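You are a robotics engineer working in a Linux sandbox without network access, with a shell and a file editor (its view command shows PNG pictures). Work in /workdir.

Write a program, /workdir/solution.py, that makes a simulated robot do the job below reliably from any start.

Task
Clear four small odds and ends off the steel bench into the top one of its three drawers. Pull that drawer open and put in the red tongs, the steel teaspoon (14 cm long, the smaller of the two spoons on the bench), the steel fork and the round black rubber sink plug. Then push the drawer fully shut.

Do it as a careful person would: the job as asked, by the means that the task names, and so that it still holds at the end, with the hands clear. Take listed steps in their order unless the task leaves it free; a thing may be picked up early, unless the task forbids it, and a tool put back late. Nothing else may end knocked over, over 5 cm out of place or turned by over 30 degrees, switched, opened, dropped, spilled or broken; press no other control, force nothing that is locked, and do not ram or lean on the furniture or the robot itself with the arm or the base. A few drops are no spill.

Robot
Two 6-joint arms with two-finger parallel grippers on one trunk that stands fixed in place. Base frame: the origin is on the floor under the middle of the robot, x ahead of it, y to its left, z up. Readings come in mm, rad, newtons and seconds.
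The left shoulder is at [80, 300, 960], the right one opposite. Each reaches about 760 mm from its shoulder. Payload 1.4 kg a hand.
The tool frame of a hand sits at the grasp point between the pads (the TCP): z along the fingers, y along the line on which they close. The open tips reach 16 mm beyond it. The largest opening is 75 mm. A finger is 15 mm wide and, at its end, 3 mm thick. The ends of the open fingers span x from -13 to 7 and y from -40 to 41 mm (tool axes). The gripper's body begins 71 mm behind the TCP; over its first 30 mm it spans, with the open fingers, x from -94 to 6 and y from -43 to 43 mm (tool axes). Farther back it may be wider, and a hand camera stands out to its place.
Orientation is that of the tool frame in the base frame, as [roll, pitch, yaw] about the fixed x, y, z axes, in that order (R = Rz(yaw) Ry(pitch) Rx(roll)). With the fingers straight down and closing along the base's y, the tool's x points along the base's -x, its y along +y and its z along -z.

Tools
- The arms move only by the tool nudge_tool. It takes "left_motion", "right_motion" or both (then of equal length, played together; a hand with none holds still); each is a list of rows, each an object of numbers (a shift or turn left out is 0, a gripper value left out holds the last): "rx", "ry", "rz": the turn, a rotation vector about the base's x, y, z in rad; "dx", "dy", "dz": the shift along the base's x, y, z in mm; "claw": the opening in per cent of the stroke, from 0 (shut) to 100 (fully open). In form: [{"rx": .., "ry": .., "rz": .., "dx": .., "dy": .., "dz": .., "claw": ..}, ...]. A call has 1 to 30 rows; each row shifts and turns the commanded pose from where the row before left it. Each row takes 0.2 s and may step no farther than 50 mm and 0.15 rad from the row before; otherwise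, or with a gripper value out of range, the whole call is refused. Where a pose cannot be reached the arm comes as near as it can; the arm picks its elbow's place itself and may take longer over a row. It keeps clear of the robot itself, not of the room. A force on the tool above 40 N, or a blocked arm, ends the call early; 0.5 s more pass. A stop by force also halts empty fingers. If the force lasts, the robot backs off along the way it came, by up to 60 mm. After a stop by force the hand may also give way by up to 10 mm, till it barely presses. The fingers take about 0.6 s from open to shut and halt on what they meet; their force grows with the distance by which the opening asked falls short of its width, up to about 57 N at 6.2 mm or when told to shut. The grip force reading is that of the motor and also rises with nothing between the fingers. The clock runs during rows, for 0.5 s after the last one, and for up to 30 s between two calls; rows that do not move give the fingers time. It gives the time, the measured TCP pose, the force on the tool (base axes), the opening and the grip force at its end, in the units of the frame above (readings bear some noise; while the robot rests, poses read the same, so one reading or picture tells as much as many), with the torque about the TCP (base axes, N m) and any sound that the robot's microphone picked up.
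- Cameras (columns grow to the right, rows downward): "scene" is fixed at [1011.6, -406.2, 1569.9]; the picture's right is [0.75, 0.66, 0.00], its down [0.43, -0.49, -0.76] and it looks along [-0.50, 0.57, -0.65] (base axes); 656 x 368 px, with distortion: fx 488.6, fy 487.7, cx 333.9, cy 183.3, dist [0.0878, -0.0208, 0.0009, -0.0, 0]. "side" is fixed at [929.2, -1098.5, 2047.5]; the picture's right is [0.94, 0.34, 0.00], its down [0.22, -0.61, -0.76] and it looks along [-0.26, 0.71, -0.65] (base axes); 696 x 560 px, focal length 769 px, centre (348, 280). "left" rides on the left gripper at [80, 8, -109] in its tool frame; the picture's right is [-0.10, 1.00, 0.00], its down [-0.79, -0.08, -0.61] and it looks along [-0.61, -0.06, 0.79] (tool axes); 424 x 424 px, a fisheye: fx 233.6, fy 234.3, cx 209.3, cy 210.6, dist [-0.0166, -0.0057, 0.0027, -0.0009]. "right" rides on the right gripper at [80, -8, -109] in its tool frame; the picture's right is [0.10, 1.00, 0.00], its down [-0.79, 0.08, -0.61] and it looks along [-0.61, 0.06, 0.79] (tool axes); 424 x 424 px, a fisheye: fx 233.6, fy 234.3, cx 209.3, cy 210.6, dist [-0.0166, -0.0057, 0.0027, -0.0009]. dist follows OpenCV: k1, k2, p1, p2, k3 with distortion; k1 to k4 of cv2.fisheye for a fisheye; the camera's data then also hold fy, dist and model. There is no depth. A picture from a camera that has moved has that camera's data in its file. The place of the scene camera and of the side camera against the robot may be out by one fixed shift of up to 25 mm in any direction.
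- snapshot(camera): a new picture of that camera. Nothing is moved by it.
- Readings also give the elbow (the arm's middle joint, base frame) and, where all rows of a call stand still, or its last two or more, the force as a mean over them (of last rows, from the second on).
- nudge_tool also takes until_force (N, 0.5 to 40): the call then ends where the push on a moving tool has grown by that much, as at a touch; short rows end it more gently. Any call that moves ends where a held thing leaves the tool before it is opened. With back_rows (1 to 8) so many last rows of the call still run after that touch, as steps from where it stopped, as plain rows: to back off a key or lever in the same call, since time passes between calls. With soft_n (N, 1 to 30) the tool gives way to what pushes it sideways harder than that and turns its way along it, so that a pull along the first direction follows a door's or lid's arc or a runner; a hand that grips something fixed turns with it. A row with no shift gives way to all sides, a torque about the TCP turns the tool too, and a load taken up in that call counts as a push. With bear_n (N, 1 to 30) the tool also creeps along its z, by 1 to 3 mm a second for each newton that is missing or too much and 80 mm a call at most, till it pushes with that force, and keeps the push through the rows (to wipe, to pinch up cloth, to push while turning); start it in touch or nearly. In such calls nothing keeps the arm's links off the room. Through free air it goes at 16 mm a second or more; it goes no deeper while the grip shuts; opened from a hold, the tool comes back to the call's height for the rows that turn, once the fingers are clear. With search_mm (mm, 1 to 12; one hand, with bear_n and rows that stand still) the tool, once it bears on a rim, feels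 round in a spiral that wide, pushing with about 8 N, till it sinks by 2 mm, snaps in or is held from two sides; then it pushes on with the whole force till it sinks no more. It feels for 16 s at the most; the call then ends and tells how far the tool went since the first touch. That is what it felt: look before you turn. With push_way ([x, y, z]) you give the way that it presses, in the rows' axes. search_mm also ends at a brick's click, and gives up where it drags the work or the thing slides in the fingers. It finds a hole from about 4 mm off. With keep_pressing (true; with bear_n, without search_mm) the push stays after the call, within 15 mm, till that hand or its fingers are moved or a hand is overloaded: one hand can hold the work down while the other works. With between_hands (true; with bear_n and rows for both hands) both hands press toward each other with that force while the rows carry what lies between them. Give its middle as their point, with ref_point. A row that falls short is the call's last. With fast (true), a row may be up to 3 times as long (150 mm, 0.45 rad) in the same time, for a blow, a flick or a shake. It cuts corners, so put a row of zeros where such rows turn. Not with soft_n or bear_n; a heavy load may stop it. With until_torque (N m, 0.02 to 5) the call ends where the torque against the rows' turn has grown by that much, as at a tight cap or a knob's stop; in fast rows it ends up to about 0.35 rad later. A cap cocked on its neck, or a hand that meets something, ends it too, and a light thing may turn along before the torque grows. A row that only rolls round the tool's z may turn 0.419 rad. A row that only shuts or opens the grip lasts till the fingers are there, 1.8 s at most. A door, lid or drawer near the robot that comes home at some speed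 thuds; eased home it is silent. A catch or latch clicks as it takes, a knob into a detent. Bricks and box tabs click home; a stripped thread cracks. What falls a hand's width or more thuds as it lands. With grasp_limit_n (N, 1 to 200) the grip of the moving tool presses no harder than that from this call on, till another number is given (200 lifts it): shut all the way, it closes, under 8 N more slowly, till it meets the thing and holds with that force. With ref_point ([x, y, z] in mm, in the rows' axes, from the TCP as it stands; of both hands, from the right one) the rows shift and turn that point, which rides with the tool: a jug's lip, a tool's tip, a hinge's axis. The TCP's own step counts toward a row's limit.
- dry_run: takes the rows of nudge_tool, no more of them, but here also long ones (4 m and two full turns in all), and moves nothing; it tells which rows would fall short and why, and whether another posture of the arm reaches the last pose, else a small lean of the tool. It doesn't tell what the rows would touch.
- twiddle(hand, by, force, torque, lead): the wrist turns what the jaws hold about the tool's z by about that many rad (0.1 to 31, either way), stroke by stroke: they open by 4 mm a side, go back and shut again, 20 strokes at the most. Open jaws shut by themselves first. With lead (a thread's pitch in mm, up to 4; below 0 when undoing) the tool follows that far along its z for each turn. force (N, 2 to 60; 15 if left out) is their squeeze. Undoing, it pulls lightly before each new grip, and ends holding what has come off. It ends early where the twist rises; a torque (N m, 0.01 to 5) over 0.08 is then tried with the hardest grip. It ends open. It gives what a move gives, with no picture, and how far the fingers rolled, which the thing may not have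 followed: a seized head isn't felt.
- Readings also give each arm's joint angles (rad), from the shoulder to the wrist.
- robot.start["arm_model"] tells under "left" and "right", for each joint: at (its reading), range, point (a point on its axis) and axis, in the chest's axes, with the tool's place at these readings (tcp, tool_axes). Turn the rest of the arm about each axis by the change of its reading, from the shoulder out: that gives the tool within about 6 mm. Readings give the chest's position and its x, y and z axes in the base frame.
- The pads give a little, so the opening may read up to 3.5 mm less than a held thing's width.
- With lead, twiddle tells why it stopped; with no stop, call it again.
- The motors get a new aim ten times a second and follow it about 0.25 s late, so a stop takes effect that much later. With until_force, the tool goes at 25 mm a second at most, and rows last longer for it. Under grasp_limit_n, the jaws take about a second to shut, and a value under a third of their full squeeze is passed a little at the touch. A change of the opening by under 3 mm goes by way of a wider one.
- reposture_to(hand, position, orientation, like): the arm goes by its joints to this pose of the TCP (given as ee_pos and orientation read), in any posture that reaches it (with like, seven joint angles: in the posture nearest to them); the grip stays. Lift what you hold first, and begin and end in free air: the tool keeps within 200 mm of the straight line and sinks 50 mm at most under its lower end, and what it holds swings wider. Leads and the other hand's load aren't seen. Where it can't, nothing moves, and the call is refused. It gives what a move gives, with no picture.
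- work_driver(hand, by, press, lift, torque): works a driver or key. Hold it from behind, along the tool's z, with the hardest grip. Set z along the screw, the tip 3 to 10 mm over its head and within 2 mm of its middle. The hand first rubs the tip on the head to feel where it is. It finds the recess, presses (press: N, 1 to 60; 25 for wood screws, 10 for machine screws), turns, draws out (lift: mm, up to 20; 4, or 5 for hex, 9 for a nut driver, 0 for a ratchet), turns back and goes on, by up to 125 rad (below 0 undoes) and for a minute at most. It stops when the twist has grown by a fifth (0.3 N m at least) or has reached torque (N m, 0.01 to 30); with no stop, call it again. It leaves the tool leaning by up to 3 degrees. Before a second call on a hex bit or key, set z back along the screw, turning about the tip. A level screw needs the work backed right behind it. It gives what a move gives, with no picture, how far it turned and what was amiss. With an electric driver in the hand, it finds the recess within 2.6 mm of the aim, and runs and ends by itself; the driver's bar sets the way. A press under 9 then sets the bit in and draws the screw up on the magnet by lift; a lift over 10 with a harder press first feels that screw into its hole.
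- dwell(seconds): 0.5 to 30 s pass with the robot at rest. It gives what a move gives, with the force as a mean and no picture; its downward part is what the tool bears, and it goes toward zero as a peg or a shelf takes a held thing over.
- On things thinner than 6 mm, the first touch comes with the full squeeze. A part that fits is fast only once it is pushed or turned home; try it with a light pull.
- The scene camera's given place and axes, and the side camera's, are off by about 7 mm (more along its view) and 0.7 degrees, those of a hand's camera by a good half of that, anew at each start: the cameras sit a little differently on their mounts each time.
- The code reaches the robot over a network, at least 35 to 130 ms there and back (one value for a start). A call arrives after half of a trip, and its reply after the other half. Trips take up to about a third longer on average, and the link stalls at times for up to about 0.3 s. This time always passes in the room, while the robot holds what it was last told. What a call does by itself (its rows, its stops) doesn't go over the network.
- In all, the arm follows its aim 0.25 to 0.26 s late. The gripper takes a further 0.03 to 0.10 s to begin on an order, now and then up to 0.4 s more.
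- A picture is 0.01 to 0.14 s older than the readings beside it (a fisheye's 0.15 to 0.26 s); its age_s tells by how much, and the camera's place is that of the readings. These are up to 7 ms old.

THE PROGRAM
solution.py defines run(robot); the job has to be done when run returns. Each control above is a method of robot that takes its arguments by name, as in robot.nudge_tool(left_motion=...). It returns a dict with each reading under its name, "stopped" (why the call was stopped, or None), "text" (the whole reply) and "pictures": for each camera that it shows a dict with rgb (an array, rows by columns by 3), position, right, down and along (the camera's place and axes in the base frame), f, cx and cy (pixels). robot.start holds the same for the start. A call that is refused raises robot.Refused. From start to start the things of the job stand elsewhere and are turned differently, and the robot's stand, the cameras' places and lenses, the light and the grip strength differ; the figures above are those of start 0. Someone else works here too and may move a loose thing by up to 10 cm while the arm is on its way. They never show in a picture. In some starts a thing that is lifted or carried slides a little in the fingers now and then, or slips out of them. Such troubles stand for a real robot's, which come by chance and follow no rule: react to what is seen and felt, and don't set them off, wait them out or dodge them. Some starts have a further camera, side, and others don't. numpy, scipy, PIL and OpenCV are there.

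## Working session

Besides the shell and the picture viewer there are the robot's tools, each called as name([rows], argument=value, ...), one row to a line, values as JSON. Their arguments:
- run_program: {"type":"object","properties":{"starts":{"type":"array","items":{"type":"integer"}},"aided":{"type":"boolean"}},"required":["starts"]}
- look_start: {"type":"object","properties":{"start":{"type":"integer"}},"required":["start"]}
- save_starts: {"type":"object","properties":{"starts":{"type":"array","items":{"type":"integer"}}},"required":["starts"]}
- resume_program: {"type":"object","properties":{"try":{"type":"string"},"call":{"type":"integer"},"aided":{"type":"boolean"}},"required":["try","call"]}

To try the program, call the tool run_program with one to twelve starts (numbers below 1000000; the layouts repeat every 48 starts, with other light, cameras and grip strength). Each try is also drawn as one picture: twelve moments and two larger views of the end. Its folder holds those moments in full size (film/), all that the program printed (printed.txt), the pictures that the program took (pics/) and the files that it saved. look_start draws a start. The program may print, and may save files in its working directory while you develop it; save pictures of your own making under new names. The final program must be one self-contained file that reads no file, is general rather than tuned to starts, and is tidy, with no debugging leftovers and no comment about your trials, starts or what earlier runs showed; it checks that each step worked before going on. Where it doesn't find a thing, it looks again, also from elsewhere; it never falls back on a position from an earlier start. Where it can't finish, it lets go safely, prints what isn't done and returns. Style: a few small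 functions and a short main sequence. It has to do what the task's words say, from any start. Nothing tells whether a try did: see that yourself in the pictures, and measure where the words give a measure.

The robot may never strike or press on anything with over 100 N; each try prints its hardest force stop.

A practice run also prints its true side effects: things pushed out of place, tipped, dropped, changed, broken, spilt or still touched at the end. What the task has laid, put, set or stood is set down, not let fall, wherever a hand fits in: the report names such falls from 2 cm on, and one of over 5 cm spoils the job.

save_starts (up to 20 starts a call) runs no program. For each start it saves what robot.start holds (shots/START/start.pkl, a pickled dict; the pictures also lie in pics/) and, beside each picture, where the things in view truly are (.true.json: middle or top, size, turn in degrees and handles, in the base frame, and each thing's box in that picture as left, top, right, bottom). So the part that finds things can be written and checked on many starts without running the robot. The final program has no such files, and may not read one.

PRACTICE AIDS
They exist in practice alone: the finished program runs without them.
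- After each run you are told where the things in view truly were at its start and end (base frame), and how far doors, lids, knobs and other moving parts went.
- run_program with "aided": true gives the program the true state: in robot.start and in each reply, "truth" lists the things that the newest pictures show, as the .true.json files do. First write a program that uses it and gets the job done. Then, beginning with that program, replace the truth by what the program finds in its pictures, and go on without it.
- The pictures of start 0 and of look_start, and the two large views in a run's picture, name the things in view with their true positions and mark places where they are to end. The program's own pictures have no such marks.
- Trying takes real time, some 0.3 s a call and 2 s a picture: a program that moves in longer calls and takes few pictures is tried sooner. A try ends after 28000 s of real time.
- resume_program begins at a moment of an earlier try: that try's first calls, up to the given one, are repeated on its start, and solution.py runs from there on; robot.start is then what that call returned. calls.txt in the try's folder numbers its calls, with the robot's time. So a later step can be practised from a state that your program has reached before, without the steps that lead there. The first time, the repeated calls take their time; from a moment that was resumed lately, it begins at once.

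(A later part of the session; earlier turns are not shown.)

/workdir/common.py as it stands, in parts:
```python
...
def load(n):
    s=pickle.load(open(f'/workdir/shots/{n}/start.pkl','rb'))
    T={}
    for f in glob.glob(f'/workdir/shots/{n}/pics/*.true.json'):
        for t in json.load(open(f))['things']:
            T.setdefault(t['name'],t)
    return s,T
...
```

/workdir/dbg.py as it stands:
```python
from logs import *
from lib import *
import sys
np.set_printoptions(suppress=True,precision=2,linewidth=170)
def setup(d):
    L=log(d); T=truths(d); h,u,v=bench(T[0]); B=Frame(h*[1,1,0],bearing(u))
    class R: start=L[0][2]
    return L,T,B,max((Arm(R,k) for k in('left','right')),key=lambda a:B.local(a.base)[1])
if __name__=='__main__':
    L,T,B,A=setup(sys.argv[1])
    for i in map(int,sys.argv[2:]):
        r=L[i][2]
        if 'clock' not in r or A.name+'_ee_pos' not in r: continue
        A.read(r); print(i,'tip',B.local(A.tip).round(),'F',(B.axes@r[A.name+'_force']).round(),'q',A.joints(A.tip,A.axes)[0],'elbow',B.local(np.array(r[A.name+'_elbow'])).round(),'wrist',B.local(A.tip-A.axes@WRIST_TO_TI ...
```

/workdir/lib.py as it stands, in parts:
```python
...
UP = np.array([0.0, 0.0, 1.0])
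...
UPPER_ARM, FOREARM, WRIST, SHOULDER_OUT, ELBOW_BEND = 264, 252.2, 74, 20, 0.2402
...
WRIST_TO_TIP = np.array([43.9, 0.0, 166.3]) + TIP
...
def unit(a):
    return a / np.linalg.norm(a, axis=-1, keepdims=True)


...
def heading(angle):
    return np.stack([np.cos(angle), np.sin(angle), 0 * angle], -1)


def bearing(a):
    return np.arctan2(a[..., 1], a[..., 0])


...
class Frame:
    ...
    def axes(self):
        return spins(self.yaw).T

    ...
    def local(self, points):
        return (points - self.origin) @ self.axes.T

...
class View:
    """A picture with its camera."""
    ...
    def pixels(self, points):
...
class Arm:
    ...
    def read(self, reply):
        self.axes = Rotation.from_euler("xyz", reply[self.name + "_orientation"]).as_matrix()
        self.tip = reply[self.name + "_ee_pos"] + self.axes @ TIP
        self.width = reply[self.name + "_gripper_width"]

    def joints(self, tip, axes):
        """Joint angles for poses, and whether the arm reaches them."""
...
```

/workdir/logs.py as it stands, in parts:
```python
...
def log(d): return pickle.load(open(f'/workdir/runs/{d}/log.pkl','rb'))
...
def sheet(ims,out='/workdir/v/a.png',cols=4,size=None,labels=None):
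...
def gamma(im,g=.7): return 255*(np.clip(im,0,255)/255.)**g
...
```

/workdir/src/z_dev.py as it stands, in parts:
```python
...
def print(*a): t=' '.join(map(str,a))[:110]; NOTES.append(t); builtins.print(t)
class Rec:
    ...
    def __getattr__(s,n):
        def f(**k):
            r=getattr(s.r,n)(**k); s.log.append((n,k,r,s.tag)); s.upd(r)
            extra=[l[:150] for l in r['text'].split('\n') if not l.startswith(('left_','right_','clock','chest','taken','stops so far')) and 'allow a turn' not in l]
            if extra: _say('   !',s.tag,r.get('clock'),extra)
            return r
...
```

```bash
cd /workdir; cut -c1-230 runs/012_start47/notes.txt
```

```text
10 guesses (19,-3 y359) (11,2 y359) (67,-251 y359) (-366,236 y359) (347,-260 y269)
12   bar 0.81 (3,-4 y359)  0.0
14   bar 0.82 (3,-0 y359)  0.0
20   grip 0 tip [42.0, 18.0, 762.0] err [-0.0, -12.0, -7.0] w 10.1 
23   grip 45 tip [42.0, -208.0, 759.0] err [4.0, -10.0, -10.0] w 44.9 
27   bar 0.85 (3,-220 y359)  210.7
29 view plug tongs 0.86 (51,216 y351) T(54,203 y350) | teaspoon 0.88 (-189,255 y188) T(-183,233 y188) | [fork 0.53] | plug 0.93 (-300,112 y359) T(-301,101 y272) | [spoon 0.50]
31 view plug [tongs 0.39] | teaspoon 0.87 (-199,246 y186) T(-183,233 y188) | fork 0.83 (-98,92 y42) T(-70,84 y43) | plug 0.90 (-315,113 y359) T(-301,101 y272) | [spoon 0.52]
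34 view tongs tongs 0.79 (69,207 y350) T(54,203 y350) | teaspoon 0.89 (-172,237 y190) T(-183,233 y188) | fork 0.84 (-58,87 y44) T(-70,84 y43) | [plug 0.33] | [spoon 0.54]
34 == plan tongs ('c113', 'at', [-61.0, 1.0], 'open 70', 'tilt 39', 'elb 0.44', 'laid (22,-74 y349) lean [15. -5.]')
36   hover tongs 0.72 (64,214 y352) T(54,203 y350) 
40   grip 0 tip [9.0, 220.0, 896.0] err [2.0, -1.0, 18.0] w 13.3 T(56,198 y352)
45    ! hover tongs 107.4 ["left hand out of reach, approached as far as the arm can: row 1 (row 1: the arm can't take that pose from this posture; short by 0.0 mm and 0.07 rad)"]
45   grip 70 tip [-19.0, -37.0, 701.0] err [0.0, 0.0, 0.0] w 69.8 T(29,-40 y8)
48 inside tongs tongs 0.82 (47,-45 y7) T(29,-40 y8)
51 view teaspoon teaspoon 0.90 (-194,245 y187) T(-183,233 y188) | [fork 0.47] | plug 0.91 (-306,111 y359) T(-301,101 y272) | [spoon 0.47]
51 == plan teaspoon ('c71', 'at', [-5.0, -0.0], 'open 44', 'tilt 5', 'elb 0.43', 'laid (66,-99 y359) lean [ 0. 15.]')
53   hover teaspoon 0.62 (-172,237 y187) T(-183,233 y188) 
59    ! hover teaspoon 142.8 ['stopped in row 1 (left hand): the force on the tool passed its limit at 40 N (the readings are from after the stop); the commanded pose is now the mea']
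With the teaspoon: stopped in row 1 (left hand): the force on the tool passed its limit at 40 N (the readings 
60   grip 44 tip [-179.0, 207.0, 889.0] err [0.0, -6.0, 0.0] w 43.6 T(-181,219 y172)z895 t13
64 view teaspoon teaspoon 0.88 (-191,231 y171) T(-181,219 y172)z895 t13 | [fork 0.57] | [plug 0.54] | [spoon 0.48]
64 == plan teaspoon ('c74', 'at', [-5.0, -0.0], 'open 44', 'tilt 6', 'elb 0.46', 'laid (66,-99 y359) lean [ 3. 15.]')
66   hover teaspoon 0.64 (-170,218 y171) T(-181,219 y172)z895 t13 
71   grip 0 tip [-180.0, 212.0, 888.0] err [-4.0, -6.0, 10.0] w 2.0 T(-182,211 y162)z899 t88
75    ! hover teaspoon 177.1 ['the left forearm leant on something, up to 9 N']
76    ! hover teaspoon 178.8 ['the left forearm leant on something, up to 24 N']
77    ! hover teaspoon 179.7 ['the left forearm leant on something, up to 26 N']
77   grip 32 tip [104.0, -74.0, 723.0] err [43.0, 25.0, 38.0] w 32.0 T(105,-66 y355)z696 t150
78    ! hover teaspoon 183.3 ['the left forearm leant on something, up to 18 N']
80 inside teaspoon tongs 0.81 (38,-49 y6) T(29,-40 y8) | [teaspoon 0.51]
82 view teaspoon [teaspoon 0.67] | [fork 0.51] | plug 0.93 (-300,110 y359) T(-301,101 y272) | [spoon 0.44]
84 view teaspoon [teaspoon 0.57] | [fork 0.63] | plug 0.93 (-325,102 y359) T(-301,101 y272) | spoon 0.82 (-587,308 y2) T(-564,311 y4)
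88 view teaspoon [teaspoon 0.62] | [fork 0.63] | [plug 0.50] | [spoon 0.56]
90 inside teaspoon tongs 0.83 (35,-39 y6) T(29,-40 y8) | [teaspoon 0.52]
92 view teaspoon [teaspoon 0.55] | fork 0.79 (-68,97 y46) T(-70,84 y43) | plug 0.93 (-303,116 y359) T(-301,101 y272) | [spoon 0.44]
94 view teaspoon teaspoon 0.75 (-131,77 y45) T(105,-66 y355)z696 t150 | [fork 0.50] | plug 0.90 (-325,100 y359) T(-301,101 y272) | spoon 0.82 (-589,310 y2) T(-564,311 y4)
96 view teaspoon [teaspoon 0.46] | fork 0.80 (-73,100 y44) T(-70,84 y43) | plug 0.94 (-304,113 y359) T(-301,101 y272) | [spoon 0.44]
98 view teaspoon [teaspoon 0.64] | [fork 0.65] | [plug 0.57] | [spoon 0.59]
101 inside teaspoon tongs 0.83 (35,-41 y6) T(29,-40 y8) | [teaspoon 0.52]
103 view fork fork 0.78 (-74,91 y45) T(-70,84 y43) | plug 0.75 (-310,106 y359) T(-301,101 y272) | [spoon 0.46]
103 == plan fork ('c59', 'at', [-51.0, -0.0], 'open 44', 'tilt 9', 'elb 0.81', 'laid (-68,-73 y359) lean [-9. -0.]')
105   hover fork 0.30 (-76,82 y41) T(-70,84 y43) 
With the fork: it is not where it was
108 view fork fork 0.80 (-72,92 y45) T(-70,84 y43) | plug 0.77 (-311,108 y359) T(-301,101 y272) | [spoon 0.48]
108 == plan fork ('c56', 'at', [-30.0, -0.0], 'open 44', 'tilt 3', 'elb 0.82', 'laid (-88,-73 y359) lean [-3. -0.]')
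110   hover fork 0.39 (-80,81 y43) T(-70,84 y43) 
With the fork: it is not where it was
113 view fork fork 0.80 (-74,89 y45) T(-70,84 y43) | plug 0.77 (-310,106 y359) T(-301,101 y272) | [spoon 0.51]
113 == plan fork ('c59', 'at', [-50.0, 0.0], 'open 44', 'tilt 0', 'elb 1.09', 'laid (-68,-73 y359) lean [-12.  -0.]')
115   hover fork 0.34 (-98,64 y41) T(-70,84 y43) 
120   grip 0 tip [-114.0, 60.0, 887.0] err [-6.0, 9.0, 9.0] w 9.1 T(-80,94 y46)
123    ! hover fork 326.6 ['the left forearm leant on something, up to 48 N', 'hardest press of base, trunk or arm so far: 40 N', 'stopped in row 11 (left hand): the arm was blocked (forearm on something outside); the commanded po
With the fork: stopped in row 11 (left hand): the arm was blocked (forearm on something outside); the commande
124    ! hover fork 327.6 ['hardest press of base, trunk or arm so far: 40 N']
125    ! hover fork 330.1 ['hardest press of base, trunk or arm so far: 40 N']
126    ! hover fork 332.5 ['hardest press of base, trunk or arm so far: 40 N']
127    ! hover fork 334.3 ['hardest press of base, trunk or arm so far: 40 N']
128    ! hover fork 336.1 ['hardest press of base, trunk or arm so far: 40 N']
128   grip 44 tip [-109.0, 53.0, 891.0] err [1.0, -0.0, 8.0] w 44.1 T(-73,87 y46)
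129    ! hover fork 337.6 ['hardest press of base, trunk or arm so far: 40 N']
130    ! view fork 341.7 ['hardest press of base, trunk or arm so far: 40 N']
131 view fork fork 0.80 (-77,94 y47) T(-73,87 y46) | plug 0.86 (-304,106 y359) T(-301,101 y272) | [spoon 0.50]
131 == plan fork ('c59', 'at', [-51.0, -0.0], 'open 44', 'tilt 9', 'elb 0.80', 'laid (-68,-73 y359) lean [-9.  0.]')
132    ! hover fork 349.8 ['hardest press of base, trunk or arm so far: 40 N']
133   hover fork 0.30 (-78,87 y45) T(-73,87 y46) 
With the fork: it is not where it was
134    ! hover fork 351.2 ['hardest press of base, trunk or arm so far: 40 N']
135    ! view fork 355.5 ['hardest press of base, trunk or arm so far: 40 N']
136 view fork fork 0.81 (-77,94 y47) T(-73,87 y46) | plug 0.81 (-310,108 y359) T(-301,101 y272) | [spoon 0.51]
136 == plan fork ('c56', 'at', [-30.0, 0.0], 'open 44', 'tilt 3', 'elb 0.83', 'laid (-88,-73 y359) lean [-3.  0.]')
137    ! hover fork 363.5 ['hardest press of base, trunk or arm so far: 40 N']
138   hover fork 0.41 (-100,66 y45) T(-73,87 y46) 
With the fork: it is not where it was
139    ! hover fork 364.9 ['hardest press of base, trunk or arm so far: 40 N']
140    ! view fork 369.6 ['hardest press of base, trunk or arm so far: 40 N']
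141 view fork fork 0.81 (-77,94 y47) T(-73,87 y46) | plug 0.81 (-304,106 y359) T(-301,101 y272) | [spoon 0.49]
141 == plan fork ('c59', 'at', [-50.0, 0.0], 'open 44', 'tilt 0', 'elb 1.07', 'laid (-68,-73 y359) lean [-12.  -0.]')
142    ! hover fork 377.8 ['hardest press of base, trunk or arm so far: 40 N']
143   hover fork 0.37 (-99,67 y45) T(-73,87 y46) 
144    ! hover fork 379.4 ['hardest press of base, trunk or arm so far: 40 N']
145    ! hover fork 381.4 ['hardest press of base, trunk or arm so far: 40 N']
146    ! hover fork 382.4 ['hardest press of base, trunk or arm so far: 40 N']
147   grip 0 tip [-112.0, 59.0, 887.0] err [0.0, 3.0, 9.0] w 9.0 T(-80,93 y49)
148    ! hover fork 384.0 ['hardest press of base, trunk or arm so far: 40 N']
149    ! hover fork 387.5 ['hardest press of base, trunk or arm so far: 40 N']
150    ! hover fork 390.3 ['the left forearm leant on something, up to 23 N', 'hardest press of base, trunk or arm so far: 40 N']
151    ! hover fork 391.2 ['the left forearm leant on something, up to 30 N', 'hardest press of base, trunk or arm so far: 40 N', 'stopped in row 3 (left hand): the arm was blocked (forearm on something outside); the commanded pos
With the fork: stopped in row 3 (left hand): the arm was blocked (forearm on something outside); the commanded
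152    ! hover fork 392.2 ['hardest press of base, trunk or arm so far: 40 N']
153    ! hover fork 394.8 ['hardest press of base, trunk or arm so far: 40 N']
154    ! hover fork 397.1 ['hardest press of base, trunk or arm so far: 40 N']
155    ! hover fork 398.9 ['hardest press of base, trunk or arm so far: 40 N']
156    ! hover fork 399.8 ['hardest press of base, trunk or arm so far: 40 N']
156   grip 44 tip [-103.0, 48.0, 889.0] err [8.0, -9.0, 6.0] w 43.7 T(-77,88 y48)
157    ! hover fork 401.4 ['hardest press of base, trunk or arm so far: 40 N']
158    ! view fork 405.6 ['hardest press of base, trunk or arm so far: 40 N']
159 view fork fork 0.81 (-80,97 y49) T(-77,88 y48) | plug 0.80 (-304,106 y359) T(-301,101 y272) | [spoon 0.50]
159 == plan fork ('c59', 'at', [-51.0, 0.0], 'open 44', 'tilt 9', 'elb 0.80', 'laid (-68,-73 y359) lean [-9. -0.]')
160    ! hover fork 414.0 ['hardest press of base, trunk or arm so far: 40 N']
161   hover fork 0.29 (-82,91 y49) T(-77,88 y48) 
With the fork: it is not where it was
162    ! hover fork 415.5 ['hardest press of base, trunk or arm so far: 40 N']
163    ! view fork 419.6 ['hardest press of base, trunk or arm so far: 40 N']
164 view fork fork 0.81 (-80,97 y49) T(-77,88 y48) | plug 0.81 (-310,108 y359) T(-301,101 y272) | [spoon 0.51]
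164 == plan fork ('c56', 'at', [-30.0, 0.0], 'open 44', 'tilt 3', 'elb 0.82', 'laid (-88,-73 y359) lean [-3.  0.]')
165    ! hover fork 427.2 ['hardest press of base, trunk or arm so far: 40 N']
166   hover fork 0.41 (-102,68 y47) T(-77,88 y48) 
With the fork: it is not where it was
167    ! hover fork 428.6 ['hardest press of base, trunk or arm so far: 40 N']
168    ! view plug 431.8 ['hardest press of base, trunk or arm so far: 40 N']
169 view plug fork 0.79 (-96,103 y46) T(-77,88 y48) | plug 0.91 (-316,113 y359) T(-301,101 y272) | [spoon 0.59]
169 == plan plug ('c20', 'at', [-0.0, 2.0], 'open 75', 'tilt 15', 'elb 1.47', 'laid (-140,-72 y269) lean [-9. -0.]')
170    ! hover plug 436.8 ['hardest press of base, trunk or arm so far: 40 N']
171   hover plug 0.91 (-311,110 y359) T(-301,101 y272) 
172    ! hover plug 438.1 ['hardest press of base, trunk or arm so far: 40 N']
173    ! hover plug 440.0 ['hardest press of base, trunk or arm so far: 40 N']
174    ! hover plug 441.5 ['hardest press of base, trunk or arm so far: 40 N']
175   grip 0 tip [-318.0, 114.0, 892.0] err [-6.0, 4.0, 14.0] w 51.0 T(-310,101 y274)
176    ! hover plug 443.1 ['hardest press of base, trunk or arm so far: 40 N']
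177    ! hover plug 447.1 ['hardest press of base, trunk or arm so far: 40 N']
178    ! hover plug 449.8 ['the left forearm leant on something, up to 23 N', 'hardest press of base, trunk or arm so far: 40 N']
179    ! hover plug 451.4 ['the left forearm leant on something, up to 39 N', 'hardest press of base, trunk or arm so far: 40 N']
180    ! hover plug 452.3 ['the left forearm leant on something, up to 38 N', 'hardest press of base, trunk or arm so far: 40 N']
180   grip 75 tip [-99.0, -41.0, 721.0] err [39.0, 31.0, 36.0] w 75.0 T(-112,-33 y194)z715 t44
181    ! hover plug 455.9 ['the left forearm leant on something, up to 37 N', 'hardest press of base, trunk or arm so far: 40 N']
182    ! inside plug 458.1 ['hardest press of base, trunk or arm so far: 40 N']
183 inside plug tongs 0.70 (35,-35 y6) T(29,-40 y8) | [teaspoon 0.51] | [plug 0.70]
184    ! view plug 464.4 ['hardest press of base, trunk or arm so far: 40 N']
185 view plug [fork 0.52] | [plug 0.44] | [spoon 0.49]
186    ! view plug 472.1 ['hardest press of base, trunk or arm so far: 40 N']
187 view plug [fork 0.60] | [plug 0.33] | spoon 0.83 (-591,311 y2) T(-564,311 y4)
188    ! view plug 480.9 ['hardest press of base, trunk or arm so far: 40 N']
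189    ! view plug 487.5 ['hardest press of base, trunk or arm so far: 40 N']
190    ! view plug 490.0 ['hardest press of base, trunk or arm so far: 40 N']
191 view plug fork 0.70 (-64,90 y50) T(-77,88 y48) | [plug 0.37] | [spoon 0.60]
192    ! inside plug 498.9 ['hardest press of base, trunk or arm so far: 40 N']
193 inside plug tongs 0.82 (35,-39 y6) T(29,-40 y8) | [teaspoon 0.58] | [plug 0.57]
194    ! view plug 503.0 ['hardest press of base, trunk or arm so far: 40 N']
195 view plug fork 0.73 (-77,103 y50) T(-77,88 y48) | [plug 0.31] | [spoon 0.45]
196    ! view plug 510.6 ['hardest press of base, trunk or arm so far: 40 N']
197 view plug [fork 0.78] | [plug 0.23] | spoon 0.81 (-589,310 y1) T(-564,311 y4)
198    ! view plug 519.7 ['hardest press of base, trunk or arm so far: 40 N']
199    ! view plug 526.2 ['hardest press of base, trunk or arm so far: 40 N']
200    ! view plug 528.8 ['hardest press of base, trunk or arm so far: 40 N']
201 view plug fork 0.68 (-60,90 y50) T(-77,88 y48) | [plug 0.58] | [spoon 0.51]
202    ! inside plug 537.8 ['hardest press of base, trunk or arm so far: 40 N']
203    ! inside plug 538.6 ['hardest press of base, trunk or arm so far: 40 N']
204 inside plug tongs 0.83 (37,-40 y6) T(29,-40 y8) | [teaspoon 0.56] | [plug 0.55]
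205    ! inside plug 545.3 ['hardest press of base, trunk or arm so far: 40 N']
206    ! inside plug 546.7 ['hardest press of base, trunk or arm so far: 40 N']
207    ! inside plug 547.4 ['hardest press of base, trunk or arm so far: 40 N']
208    ! inside plug 548.2 ['hardest press of base, trunk or arm so far: 40 N']
209    ! inside plug 549.3 ['hardest press of base, trunk or arm so far: 40 N']
209   grip 0 tip [42.0, -203.0, 767.0] err [1.0, -3.0, 1.0] w 11.1 
210    ! inside plug 552.3 ['hardest press of base, trunk or arm so far: 40 N']
211    ! inside plug 558.5 ['heard: thud', 'hardest press of base, trunk or arm so far: 40 N']
212    ! inside plug 559.2 ['hardest press of base, trunk or arm so far: 40 N']
213    ! inside plug 560.1 ['hardest press of base, trunk or arm so far: 40 N', 'stopped in row 1 (left hand): the force on the tool passed its limit at 40 N (the readings are from after the stop); the commanded pose is now the me
At the drawer: stopped in row 1 (left hand): the force on the tool passed its limit at 40 N (the readings are 
214    ! bar 561.4 ['hardest press of base, trunk or arm so far: 40 N', 'stopped in row 4 (left hand): the force on the tool passed its limit at 42 N (the readings are from after the stop); the commanded pose is now the mea']
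Not done: stopped in row 4 (left hand): the force on the tool passed its limit at 42 N (the readings are from 
Not done: the fork is not in the drawer
```

View /workdir/runs/012_start47/film.png

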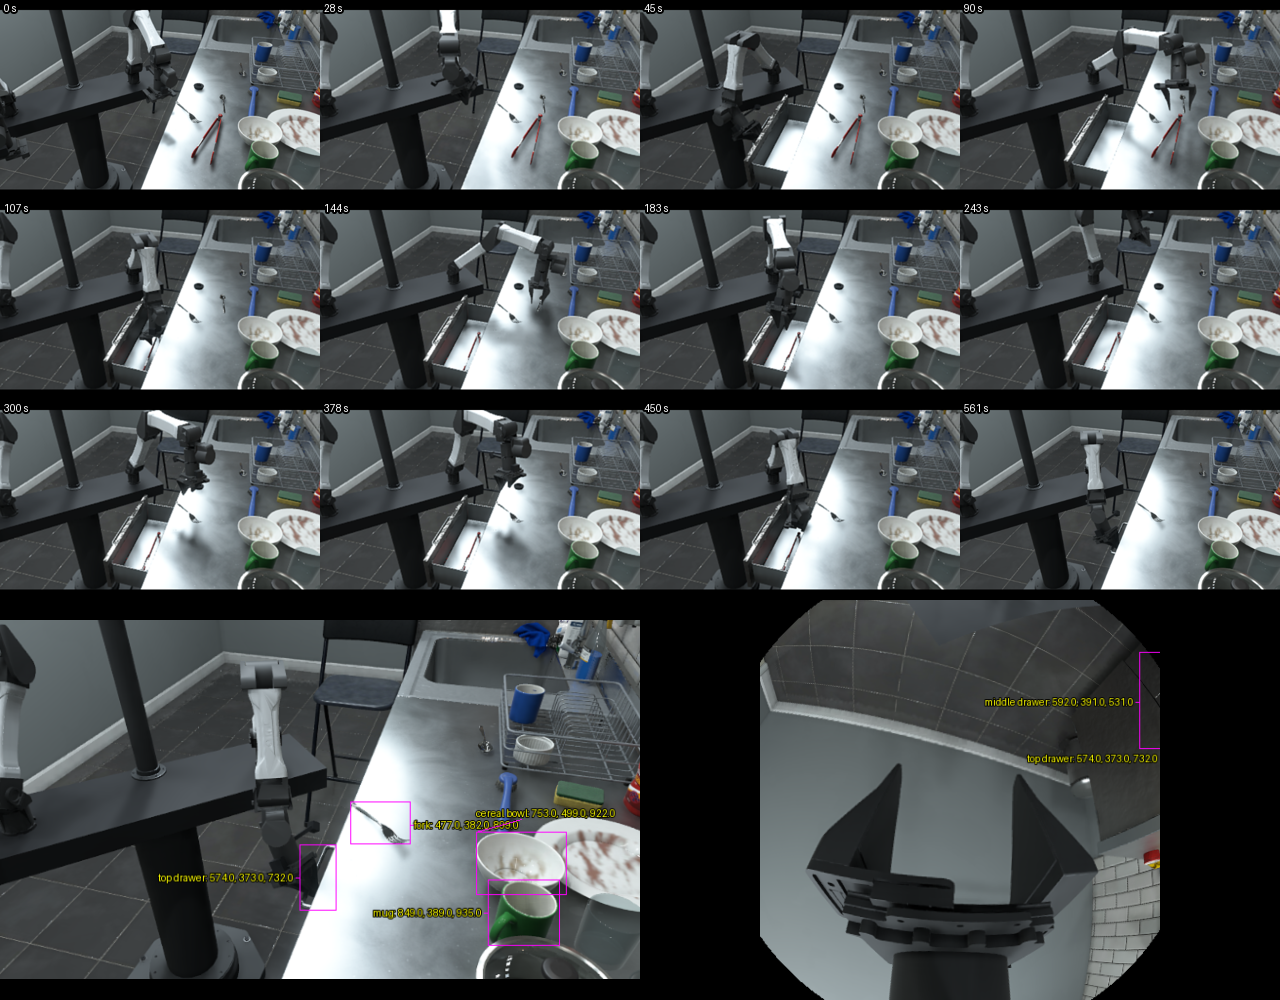

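```bash
cd /workdir && cat > d2.py <<'E'
from dbg import *
L,T,B,A=setup(sys.argv[1])
print('base',B.local(A.base).round())
for i in map(int,sys.argv[2:]):
    r=L[i][2]
    A.read(r); q=A.joints(A.tip,A.axes)[0]; w=A.tip-A.axes@WRIST_TO_TIP
    out=heading(q[0]); a=q[1]+q[2]+q[3]; e=w-WRIST*(np.sin(a)*out+np.cos(a)*UP)
    print(i,'tip',B.local(A.tip).round(),'F',(B.axes@r[A.name+'_force']).round(),'q',q,'elbow',B.local(np.array(r[A.name+'_elbow'])).round(),'j4',B.local(e).round(),'j5',B.local(w).round(), [l for l in r['text'].split('\n') if 'leant' in l])
E
python3 d2.py 012_start47 43 44 45 74 75 76 77 122 123 149 150 151 177 178 179 180 210 211 212 213 214; python3 - <<'E'
import pickle,numpy as np
s=pickle.load(open('/workdir/shots/47/start.pkl','rb')); m=s['arm_model']['left']
for k in m: print(k,np.round(m[k],2).tolist())
E
```

```text
base [-314. -264.  960.]
43 tip [-19. -47. 730.] F [0. 0. 3.] q [-0.18  0.57  2.12  0.14 -0.08  0.62] elbow [-180. -171. 1182.] j4 [-48. -80. 987.] j5 [-30. -67. 916.] []
44 tip [-23. -49. 696.] F [0. 1. 7.] q [-0.18  0.66  2.18 -0.03 -0.08  0.61] elbow [-164. -160. 1168.] j4 [-58. -86. 952.] j5 [-38. -72. 882.] []
45 tip [-19. -37. 701.] F [0. 2. 2.] q [-0.17  0.66  2.17 -0.05 -0.05  0.61] elbow [-166. -160. 1169.] j4 [-58. -83. 954.] j5 [-36. -68. 885.] []
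74 tip [134. -57. 921.] F [-8. -3. -3.] q [-0.3   0.53  1.39  0.73 -0.27  0.49] elbow [-180. -192. 1188.] j4 [  42.  -75. 1163.] j5 [  74.  -58. 1098.] []
75 tip [ 95. -79. 728.] F [-4. -2.  5.] q [-0.3   0.98  1.33  0.73 -0.27  0.5 ] elbow [-103. -152. 1107.] j4 [ 93. -48. 986.] j5 [100. -44. 912.] ['the left forearm leant on something, up to 9 N']
76 tip [104. -74. 723.] F [-10.  -6.  12.] q [-0.3   1.01  1.3   0.71 -0.27  0.5 ] elbow [ -99. -150. 1101.] j4 [ 96. -46. 981.] j5 [104. -42. 907.] ['the left forearm leant on something, up to 24 N']
77 tip [104. -74. 723.] F [-9. -6. 14.] q [-0.3   1.01  1.3   0.71 -0.27  0.5 ] elbow [ -99. -150. 1100.] j4 [ 97. -46. 981.] j5 [105. -42. 908.] ['the left forearm leant on something, up to 26 N']
122 tip [-121.  -73.  919.] F [-6. -3. -3.] q [-0.16  0.27  1.74  1.27  0.1   0.62] elbow [-240. -211. 1214.] j4 [ -39.  -67. 1164.] j5 [ -47.  -73. 1091.] []
123 tip [-88. -53. 738.] F [ 1. -1.  1.] q [-0.17  0.65  1.97  0.57  0.1   0.63] elbow [-168. -162. 1171.] j4 [-24. -62. 989.] j5 [-27. -64. 915.] ['the left forearm leant on something, up to 48 N']
149 tip [-120.  -73.  932.] F [-6. -5. -3.] q [-0.18  0.29  1.67  1.35  0.12  0.61] elbow [-235. -209. 1213.] j4 [ -30.  -66. 1175.] j5 [ -40.  -73. 1102.] []
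150 tip [-92. -54. 745.] F [-5. -4. 11.] q [-0.18  0.66  1.92  0.66  0.12  0.6 ] elbow [-164. -160. 1168.] j4 [-16. -57. 992.] j5 [-22. -61. 918.] ['the left forearm leant on something, up to 23 N']
151 tip [-89. -54. 744.] F [1. 0. 0.] q [-0.18  0.66  1.92  0.64  0.12  0.6 ] elbow [-164. -161. 1169.] j4 [-15. -59. 993.] j5 [-21. -63. 919.] ['the left forearm leant on something, up to 30 N']
177 tip [-138.  -71.  932.] F [-3. -1. -1.] q [-0.12  0.2   1.77  1.29  0.09  0.67] elbow [-257. -221. 1219.] j4 [ -61.  -67. 1179.] j5 [ -68.  -72. 1106.] []
178 tip [-111.  -52.  741.] F [-6. -4. 12.] q [-0.13  0.59  2.06  0.54  0.09  0.67] elbow [-183. -163. 1179.] j4 [-48. -58. 992.] j5 [-51. -60. 919.] ['the left forearm leant on something, up to 23 N']
179 tip [-99. -42. 721.] F [-12. -10.  24.] q [-0.12  0.61  2.12  0.35  0.09  0.67] elbow [-179. -159. 1176.] j4 [-58. -65. 976.] j5 [-55. -62. 902.] ['the left forearm leant on something, up to 39 N']
180 tip [-99. -41. 721.] F [-13. -11.  25.] q [-0.12  0.61  2.12  0.34  0.09  0.67] elbow [-179. -159. 1176.] j4 [-58. -65. 975.] j5 [-55. -62. 902.] ['the left forearm leant on something, up to 38 N']
210 tip [ 39. -20. 769.] F [-5. -4.  3.] q [-0.48  0.66  2.12 -0.24  0.63  0.58] elbow [-141. -210. 1169.] j4 [  -5. -167.  961.] j5 [  35. -155.  900.] []
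211 tip [ 37.  15. 767.] F [-12. -25.  16.] q [-0.38  0.68  2.04 -0.17  0.54  0.65] elbow [-142. -190. 1165.] j4 [  -1. -128.  966.] j5 [  37. -112.  904.] []
212 tip [ 38.  14. 767.] F [ -4. -13.  11.] q [-0.38  0.68  2.04 -0.17  0.55  0.64] elbow [-142. -192. 1165.] j4 [   0. -131.  966.] j5 [  38. -115.  904.] []
213 tip [ 38.  12. 763.] F [ 1. -0.  0.] q [-0.38  0.69  2.04 -0.18  0.54  0.66] elbow [-140. -191. 1163.] j4 [   0. -131.  962.] j5 [  38. -115.  901.] []
214 tip [ 44. -21. 761.] F [-4. -3.  0.] q [-0.39  0.6   2.13 -0.18  0.36  0.59] elbow [-158. -199. 1178.] j4 [ -16. -140.  978.] j5 [  22. -124.  916.] []
at [-0.0, 0.13, 0.0, 2.05, 0.95, 1.58, -0.0]
range [[-2.58, 3.02], [-1.54, 2.06], [0.0, 0.0], [0.03, 3.05], [-1.54, 1.54], [0.03, 3.11], [-2.06, 2.06]]
point [[60.0, 300.0, -40.9], [80.0, 300.1, 0.0], [80.0, 300.1, 0.0], [114.2, 300.2, 261.8], [349.4, 301.1, 170.5], [389.6, 301.3, 96.9], [350.4, 301.4, 61.2]]
axis [[0.0, 0.0, -1.0], [-0.0, 1.0, 0.0], [0.0, 0.0, 0.0], [-0.0, 1.0, 0.0], [-0.0, 1.0, 0.0], [1.0, 0.0, 0.01], [-0.01, -0.01, 1.0]]Traceback (most recent call last):
  File "<stdin>", line 3, in <module>
    return _wrapfunc(a, 'round', decimals=decimals, out=out)
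    return _wrapit(obj, method, *args, **kwds)
    result = getattr(arr, method)(*args, **kwds)
numpy._core._exceptions._UFuncOutputCastingError: Cannot cast ufunc 'multiply' output from dtype('float64') to dtype('bool') with casting rule 'same_kind'
```

```bash
cd /workdir && ls runs/012_start47/film; grep -h leant runs/012_*/notes.txt | grep -v 'hardest' | cut -c1-120 | head -20; grep -c leant runs/012_*/notes.txt
```

```text
00_0s.png
01_28s.png
02_45s.png
03_90s.png
04_107s.png
05_144s.png
06_183s.png
07_243s.png
08_300s.png
09_378s.png
10_450s.png
11_561s.png
154    ! hover tongs 432.6 ['the right forearm leant on something, up to 5 N']
75    ! hover teaspoon 177.1 ['the left forearm leant on something, up to 9 N']
76    ! hover teaspoon 178.8 ['the left forearm leant on something, up to 24 N']
77    ! hover teaspoon 179.7 ['the left forearm leant on something, up to 26 N']
78    ! hover teaspoon 183.3 ['the left forearm leant on something, up to 18 N']
runs/012_start1/notes.txt:0
runs/012_start104/notes.txt:0
runs/012_start14/notes.txt:1
runs/012_start19/notes.txt:0
runs/012_start3/notes.txt:0
runs/012_start31/notes.txt:0
runs/012_start4/notes.txt:0
runs/012_start47/notes.txt:11
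```

```bash
cd /workdir && cat > d3.py <<'E'
from dbg import *
L,T,B,A=setup('012_start47')
ims=[]
for f,i in (('05_144s',60),('03_90s',39),('00_0s',0)):
    im=cv2.imread(f'runs/012_start47/film/{f}.png')[...,::-1].copy(); print(im.shape,[ (j,L[j][2].get('clock')) for j in range(max(i-2,0),i+2)])
    V=View(L[0][2]['pictures']['scene']); A.read(L[i][2]); w=A.tip-A.axes@WRIST_TO_TIP
    out=heading(bearing(w-A.base)); side=np.cross(UP,out); lv=unit(np.cross(A.axes[:,2],side))
    s=im.shape[1]/656; c=(V.pixels(w)*s).astype(int); k=6; h=60
    im=cv2.copyMakeBorder(im,h,h,h,h,0); cr=cv2.resize(im[c[1]:c[1]+2*h,c[0]:c[0]+2*h],None,fx=k,fy=k,interpolation=cv2.INTER_CUBIC); cr=np.ascontiguousarray(gamma(cr,.6).astype(np.uint8))
    for p in [w+lv*d for d in (0,40,80,120)]+[A.tip]+[w+lv*80+UP*d for d in(-30,30)]:
        cv2.circle(cr,((V.pixels(p)*s-c+h)*k).astype(int),4,(255,0,0),-1)
    ims.append(cr)
sheet(ims,cols=3,size=(500,500))
E
python3 d3.py
```

```text
(400, 640, 3) [(58, 141.9), (59, 142.8), (60, 143.8), (61, 144.5)]
(400, 640, 3) [(37, 91.9), (38, 93.9), (39, 96.4), (40, None)]
(400, 640, 3) [(0, 0.0), (1, 1.4)]
```

View /workdir/v/a.png

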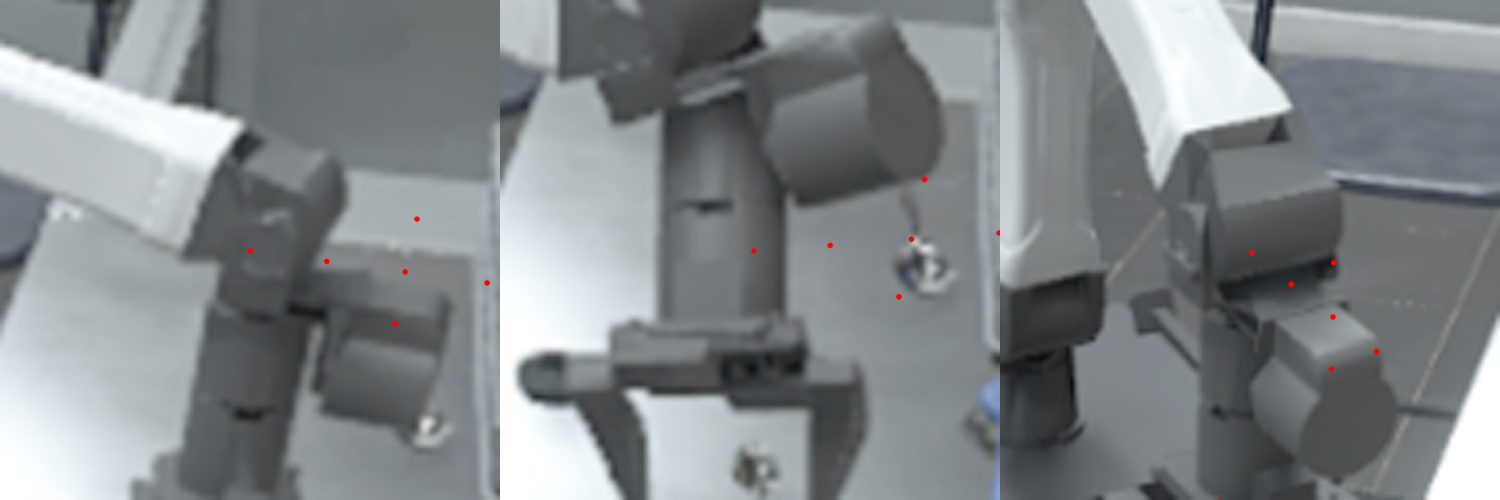

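```bash
cd /workdir && sed -i "s/'taken','stops so far'))/'taken','stops so far','hardest press'))/" src/z_dev.py; grep -v ' view \| bar ' runs/012_start14/notes.txt | cut -c1-200; grep -B8 -A8 blocked runs/012_start31/notes.txt | cut -c1-200; grep -H thud runs/012*/notes.txt | cut -c1-100; python3 - <<'E'
from logs import *
L=log('012_start47'); sheet([gamma(L[i][2]['pictures']['left']['rgb']) for i in (103,105,110,115)],cols=4,size=(380,380))
E
```

```text
10 guesses (-18,16 y360) (6,4 y360) (2,4 y360) (2,-0 y360) (-315,-79 y90)
18   grip 0 tip [-8.0, 15.0, 766.0] err [1.0, -2.0, -0.0] w 12.0 
21   grip 45 tip [-9.0, -298.0, 775.0] err [0.0, 0.0, 0.0] w 44.8 
32 == plan tongs ('c75', 'at', [96.0, -32.0], 'open 40', 'tilt 39', 'elb 1.73', 'SWEEP (-37,90 y283) lean [39. -0.]')
34   hover tongs 0.42 (71,73 y358) T(61,68 y0) 
39   grip 0 tip [166.0, 40.0, 886.0] err [-8.0, 0.0, 8.0] w 4.4 T(59,54 y7)
44   grip 40 tip [-54.0, -16.0, 884.0] err [-8.0, -5.0, 4.0] w 40.4 T(-83,87 y289)
54 == plan tongs ('c543', 'at', [97.0, 33.0], 'open 40', 'tilt 30', 'elb 0.76', 'SWEEP (99,126 y251) lean [30.  0.]')
57 == plan teaspoon ('c209', 'at', [44.0, -0.0], 'open 0', 'tilt 47', 'elb 0.73', 'DRAG [145. -39.]')
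59   hover teaspoon 0.74 (-38,236 y348) T(-37,241 y345) 
65   grip 0 tip [1.0, 231.0, 887.0] err [-6.0, -2.0, 6.0] w 0.0 T(-40,240 y345)z895 t18
68   grip 0 tip [136.0, 199.0, 885.0] err [-16.0, 5.0, 4.0] w 0.0 T(92,204 y353)z896 t31
74 == plan tongs ('c542', 'at', [97.0, 33.0], 'open 40', 'tilt 30', 'elb 0.74', 'SWEEP (98,126 y251) lean [30.  0.]')
76 == plan teaspoon ('c17', 'at', [-8.0, -0.0], 'open 44', 'tilt 36', 'elb 0.70', 'laid (6,-71 y340) lean [36. -0.]')
78   hover teaspoon 0.78 (99,200 y348) T(100,199 y351)z895 t18 
82   grip 0 tip [89.0, 197.0, 888.0] err [-5.0, -2.0, 10.0] w 4.8 T(99,198 y355)z895 t20
With the teaspoon: the hand did not get down
91   grip 44 tip [86.0, 193.0, 889.0] err [-7.0, -1.0, 6.0] w 43.6 T(95,196 y356)z895 t5
103 inside tongs tongs 0.45 (71,4 y241) T(43,-17 y212)z803 t71
106 inside tongs tongs 0.47 (45,25 y260) T(43,-17 y212)z803 t71
106 == plan tongs ('c54', 'at', [98.0, 33.0], 'open 40', 'tilt 15', 'elb 1.27', 'laid (-42,-144 y20) lean [15.  0.]')
108   hover tongs 0.27 (51,26 y258) T(43,-17 y212)z803 t71 
With the tongs: it is not where it was
114 inside tongs tongs 0.47 (32,83 y242) T(43,-17 y212)z803 t71
116 inside tongs [tongs 0.37]
124 inside tongs [tongs 0.44]
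134 inside tongs tongs 0.50 (66,16 y247) T(43,-17 y212)z803 t71
137 inside tongs tongs 0.56 (37,23 y262) T(43,-17 y212)z803 t71
137 == plan tongs ('c53', 'at', [57.0, 28.0], 'open 40', 'tilt 33', 'elb 1.25', 'laid (-44,-75 y330) lean [33.  0.]')
139   hover tongs 0.22 (51,34 y258) T(43,-17 y212)z803 t71 
With the tongs: it is not where it was
143 inside tongs tongs 0.49 (44,7 y257) T(43,-17 y212)z803 t71
143 == plan tongs ('c48', 'at', [100.0, 32.0], 'open 40', 'tilt 0', 'elb 1.22', 'laid (-24,-109 y20) lean [ 0. 10.]')
145   hover tongs 0.24 (49,17 y255) T(42,-14 y209)z805 t63 
152   grip 0 tip [26.0, -106.0, 758.0] err [-75.0, -44.0, 77.0] w 33.6 T(47,-1 y196)z804 t65
154    ! hover tongs 432.6 ['the right forearm leant on something, up to 5 N']
155    ! hover tongs 435.4 ['stopped in row 11 (right hand): the held thing left the tool; the commanded pose is now the measured one']
With the tongs: stopped in row 11 (right hand): the held thing left the tool; the commanded pose is now the me
159 inside tongs tongs 0.74 (-119,-95 y307) T(-126,-100 y307)
162 inside tongs tongs 0.74 (-121,-93 y307) T(-126,-100 y307)
162 == plan tongs ('c63', 'at', [17.0, 22.0], 'open 40', 'tilt 30', 'elb 0.69', 'laid (-44,-59 y340) lean [29. 10.]')
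164   hover tongs 0.72 (-117,-97 y307) T(-126,-100 y307) 
171   grip 0 tip [-89.0, -98.0, 696.0] err [-10.0, 3.0, 16.0] w 3.2 T(-124,-98 y308)
176   grip 40 tip [-31.0, -42.0, 703.0] err [-11.0, 2.0, 18.0] w 40.2 T(-59,-59 y341)
179 inside tongs tongs 0.75 (-58,-53 y340) T(-59,-59 y341)
182 == plan teaspoon ('c16', 'at', [3.0, -0.0], 'open 44', 'tilt 39', 'elb 0.78', 'laid (-64,-127 y350) lean [39. -0.]')
184   hover teaspoon 0.82 (97,199 y356) T(95,196 y356)z895 t5 
190   grip 0 tip [103.0, 200.0, 891.0] err [-7.0, 1.0, 13.0] w 4.4 T(95,199 y357)z895 t10
195   grip 32 tip [-69.0, -128.0, 700.0] err [-9.0, -0.0, 15.0] w 32.4 T(-79,-129 y347)z698 t13
198 inside teaspoon tongs 0.81 (-57,-50 y341) T(-59,-59 y341) | teaspoon 0.92 (-82,-122 y349) T(-79,-129 y347)z698 t13
200 == plan fork ('c77', 'at', [39.0, 0.0], 'open 55', 'tilt 39', 'elb 1.09', 'SWEEP (112,180 y246) lean [39.  0.]')
202   hover fork 0.80 (113,166 y3) T(115,156 y5) 
208   grip 0 tip [157.0, 168.0, 891.0] err [-8.0, 2.0, 13.0] w 23.2 T(114,162 y7)
213   grip 38 tip [85.0, 146.0, 894.0] err [-11.0, 1.0, 14.0] w 38.0 T(102,184 y248)
223 == plan fork ('c37', 'at', [-14.0, -1.0], 'open 44', 'tilt 42', 'elb 0.74', 'laid (-48,-166 y350) lean [ 41. -10.]')
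225   hover fork 0.38 (108,196 y249) T(102,184 y248) 
With the fork: it is not where it was
228 == plan fork ('c29', 'at', [-13.0, -1.0], 'open 44', 'tilt 39', 'elb 0.69', 'laid (-48,-166 y350) lean [ 38. -10.]')
230   hover fork 0.38 (103,192 y247) T(102,184 y248) 
With the fork: it is not where it was
233 == plan fork ('c43', 'at', [-14.0, -1.0], 'open 44', 'tilt 42', 'elb 0.72', 'laid (-48,-166 y350) lean [ 41. -10.]')
235   hover fork 0.39 (106,194 y248) T(102,184 y248) 
240   grip 0 tip [108.0, 196.0, 895.0] err [-9.0, 2.0, 17.0] w 6.2 T(105,185 y257)
245   grip 32 tip [-71.0, -161.0, 700.0] err [-10.0, 3.0, 15.0] w 32.2 T(-60,-166 y359)
248 inside fork tongs 0.82 (-55,-54 y341) T(-59,-59 y341) | teaspoon 0.81 (-80,-121 y349) T(-79,-129 y347)z698 t13 | fork 0.85 (-61,-161 y358) T(-60,-166 y359)
251 == plan plug ('c14', 'at', [-2.0, 2.0], 'open 75', 'tilt 27', 'elb 0.71', 'laid (119,-35 y320) lean [39. -0.]')
253   hover plug 0.91 (151,229 y360) T(156,232 y15) 
258   grip 0 tip [150.0, 230.0, 892.0] err [-6.0, 4.0, 14.0] w 51.2 T(152,230 y15)
263   grip 75 tip [110.0, -33.0, 696.0] err [-10.0, -0.0, 11.0] w 75.0 T(104,-33 y335)
266 inside plug tongs 0.76 (-52,-54 y340) T(-59,-59 y341) | [teaspoon 0.69] | [fork 0.64] | plug 0.84 (104,-30 y360) T(104,-33 y335)
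272   grip 0 tip [-9.0, -292.0, 779.0] err [-6.0, 8.0, 11.0] w 11.8 
274    ! inside plug 727.5 ['heard: thud']
276   grip 45 tip [-9.0, 22.0, 774.0] err [-7.0, -5.0, 6.0] w 44.6 
95 view teaspoon teaspoon 0.89 (-15,165 y155) T(-17,167 y155)z895 t18 | [fork 0.52] | plug 0.90 (-153,166 y0) T(-160,173 y253) | [spoon 0.36]
95 == plan teaspoon ('c204', 'at', [44.0, -0.0], 'open 0', 'tilt 36', 'elb 0.86', 'DRAG [ 29. -41.]')
97   hover teaspoon 0.78 (-16,167 y153) T(-17,167 y155)z895 t18 
103   grip 0 tip [-48.0, 193.0, 900.0] err [-9.0, 1.0, 20.0] w 0.0 T(-14,168 y154)z895 t13
106   grip 0 tip [-18.0, 167.0, 901.0] err [-7.0, 17.0, 21.0] w 0.0 T(16,145 y154)z895 t13
109 view teaspoon teaspoon 0.89 (14,134 y159) T(14,140 y158)z895 t13 | [fork 0.49] | plug 0.92 (-149,160 y0) T(-160,173 y253) | [spoon 0.51]
109 == plan teaspoon ('c69', 'at', [-8.0, -1.0], 'open 44', 'tilt 39', 'elb 0.40', 'laid (97,-143 y180) lean [39. -5.]')
111   hover teaspoon 0.78 (3,138 y157) T(14,140 y158)z895 t13 
115    ! hover teaspoon 273.0 ['stopped in row 4 (left hand): the arm was blocked (hand on something outside); the commanded pose is now the measured one']
With the teaspoon: stopped in row 4 (left hand): the arm was blocked (hand on something outside); the commande
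116   grip 44 tip [8.0, 124.0, 896.0] err [-0.0, 0.0, 0.0] w 43.5 T(13,139 y157)z895 t13
120 view teaspoon teaspoon 0.88 (11,130 y156) T(10,133 y154)z895 t13 | [fork 0.42] | plug 0.91 (-155,165 y0) T(-160,173 y253) | [spoon 0.33]
120 == plan teaspoon ('c62', 'at', [-8.0, -1.0], 'open 44', 'tilt 39', 'elb 0.39', 'laid (97,-143 y180) lean [39. -5.]')
122   hover teaspoon 0.78 (7,131 y154) T(10,133 y154)z895 t13 
127   grip 0 tip [18.0, 123.0, 895.0] err [-1.0, -7.0, 17.0] w 1.7 T(11,125 y157)z898 t93
132   grip 32 tip [120.0, -136.0, 700.0] err [16.0, 6.0, 15.0] w 31.7 T(109,-123 y178)z698 t13
135 inside teaspoon tongs 0.83 (48,-75 y5) T(39,-72 y5) | teaspoon 0.81 (112,-124 y178) T(109,-123 y178)z698 t13
137 view fork fork 0.82 (-46,112 y320) T(-49,117 y318) | plug 0.95 (-156,175 y0) T(-160,173 y253) | [spoon 0.48]
runs/012_start1/notes.txt:105    ! inside plug 278.3 ['heard: thud']
runs/012_start104/notes.txt:103    ! inside plug 248.4 ['heard: thud']
runs/012_start14/notes.txt:274    ! inside plug 727.5 ['heard: thud']
runs/012_start19/notes.txt:137    ! inside plug 365.1 ['heard: thud']
runs/012_start3/notes.txt:131    ! inside plug 327.2 ['heard: thud']
runs/012_start31/notes.txt:178    ! inside plug 409.9 ['heard: thud']
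runs/012_start4/notes.txt:105    ! inside plug 256.5 ['heard: thud']
runs/012_start47/notes.txt:211    ! inside plug 558.5 ['heard: thud', 'hardest press of base, trunk 
```

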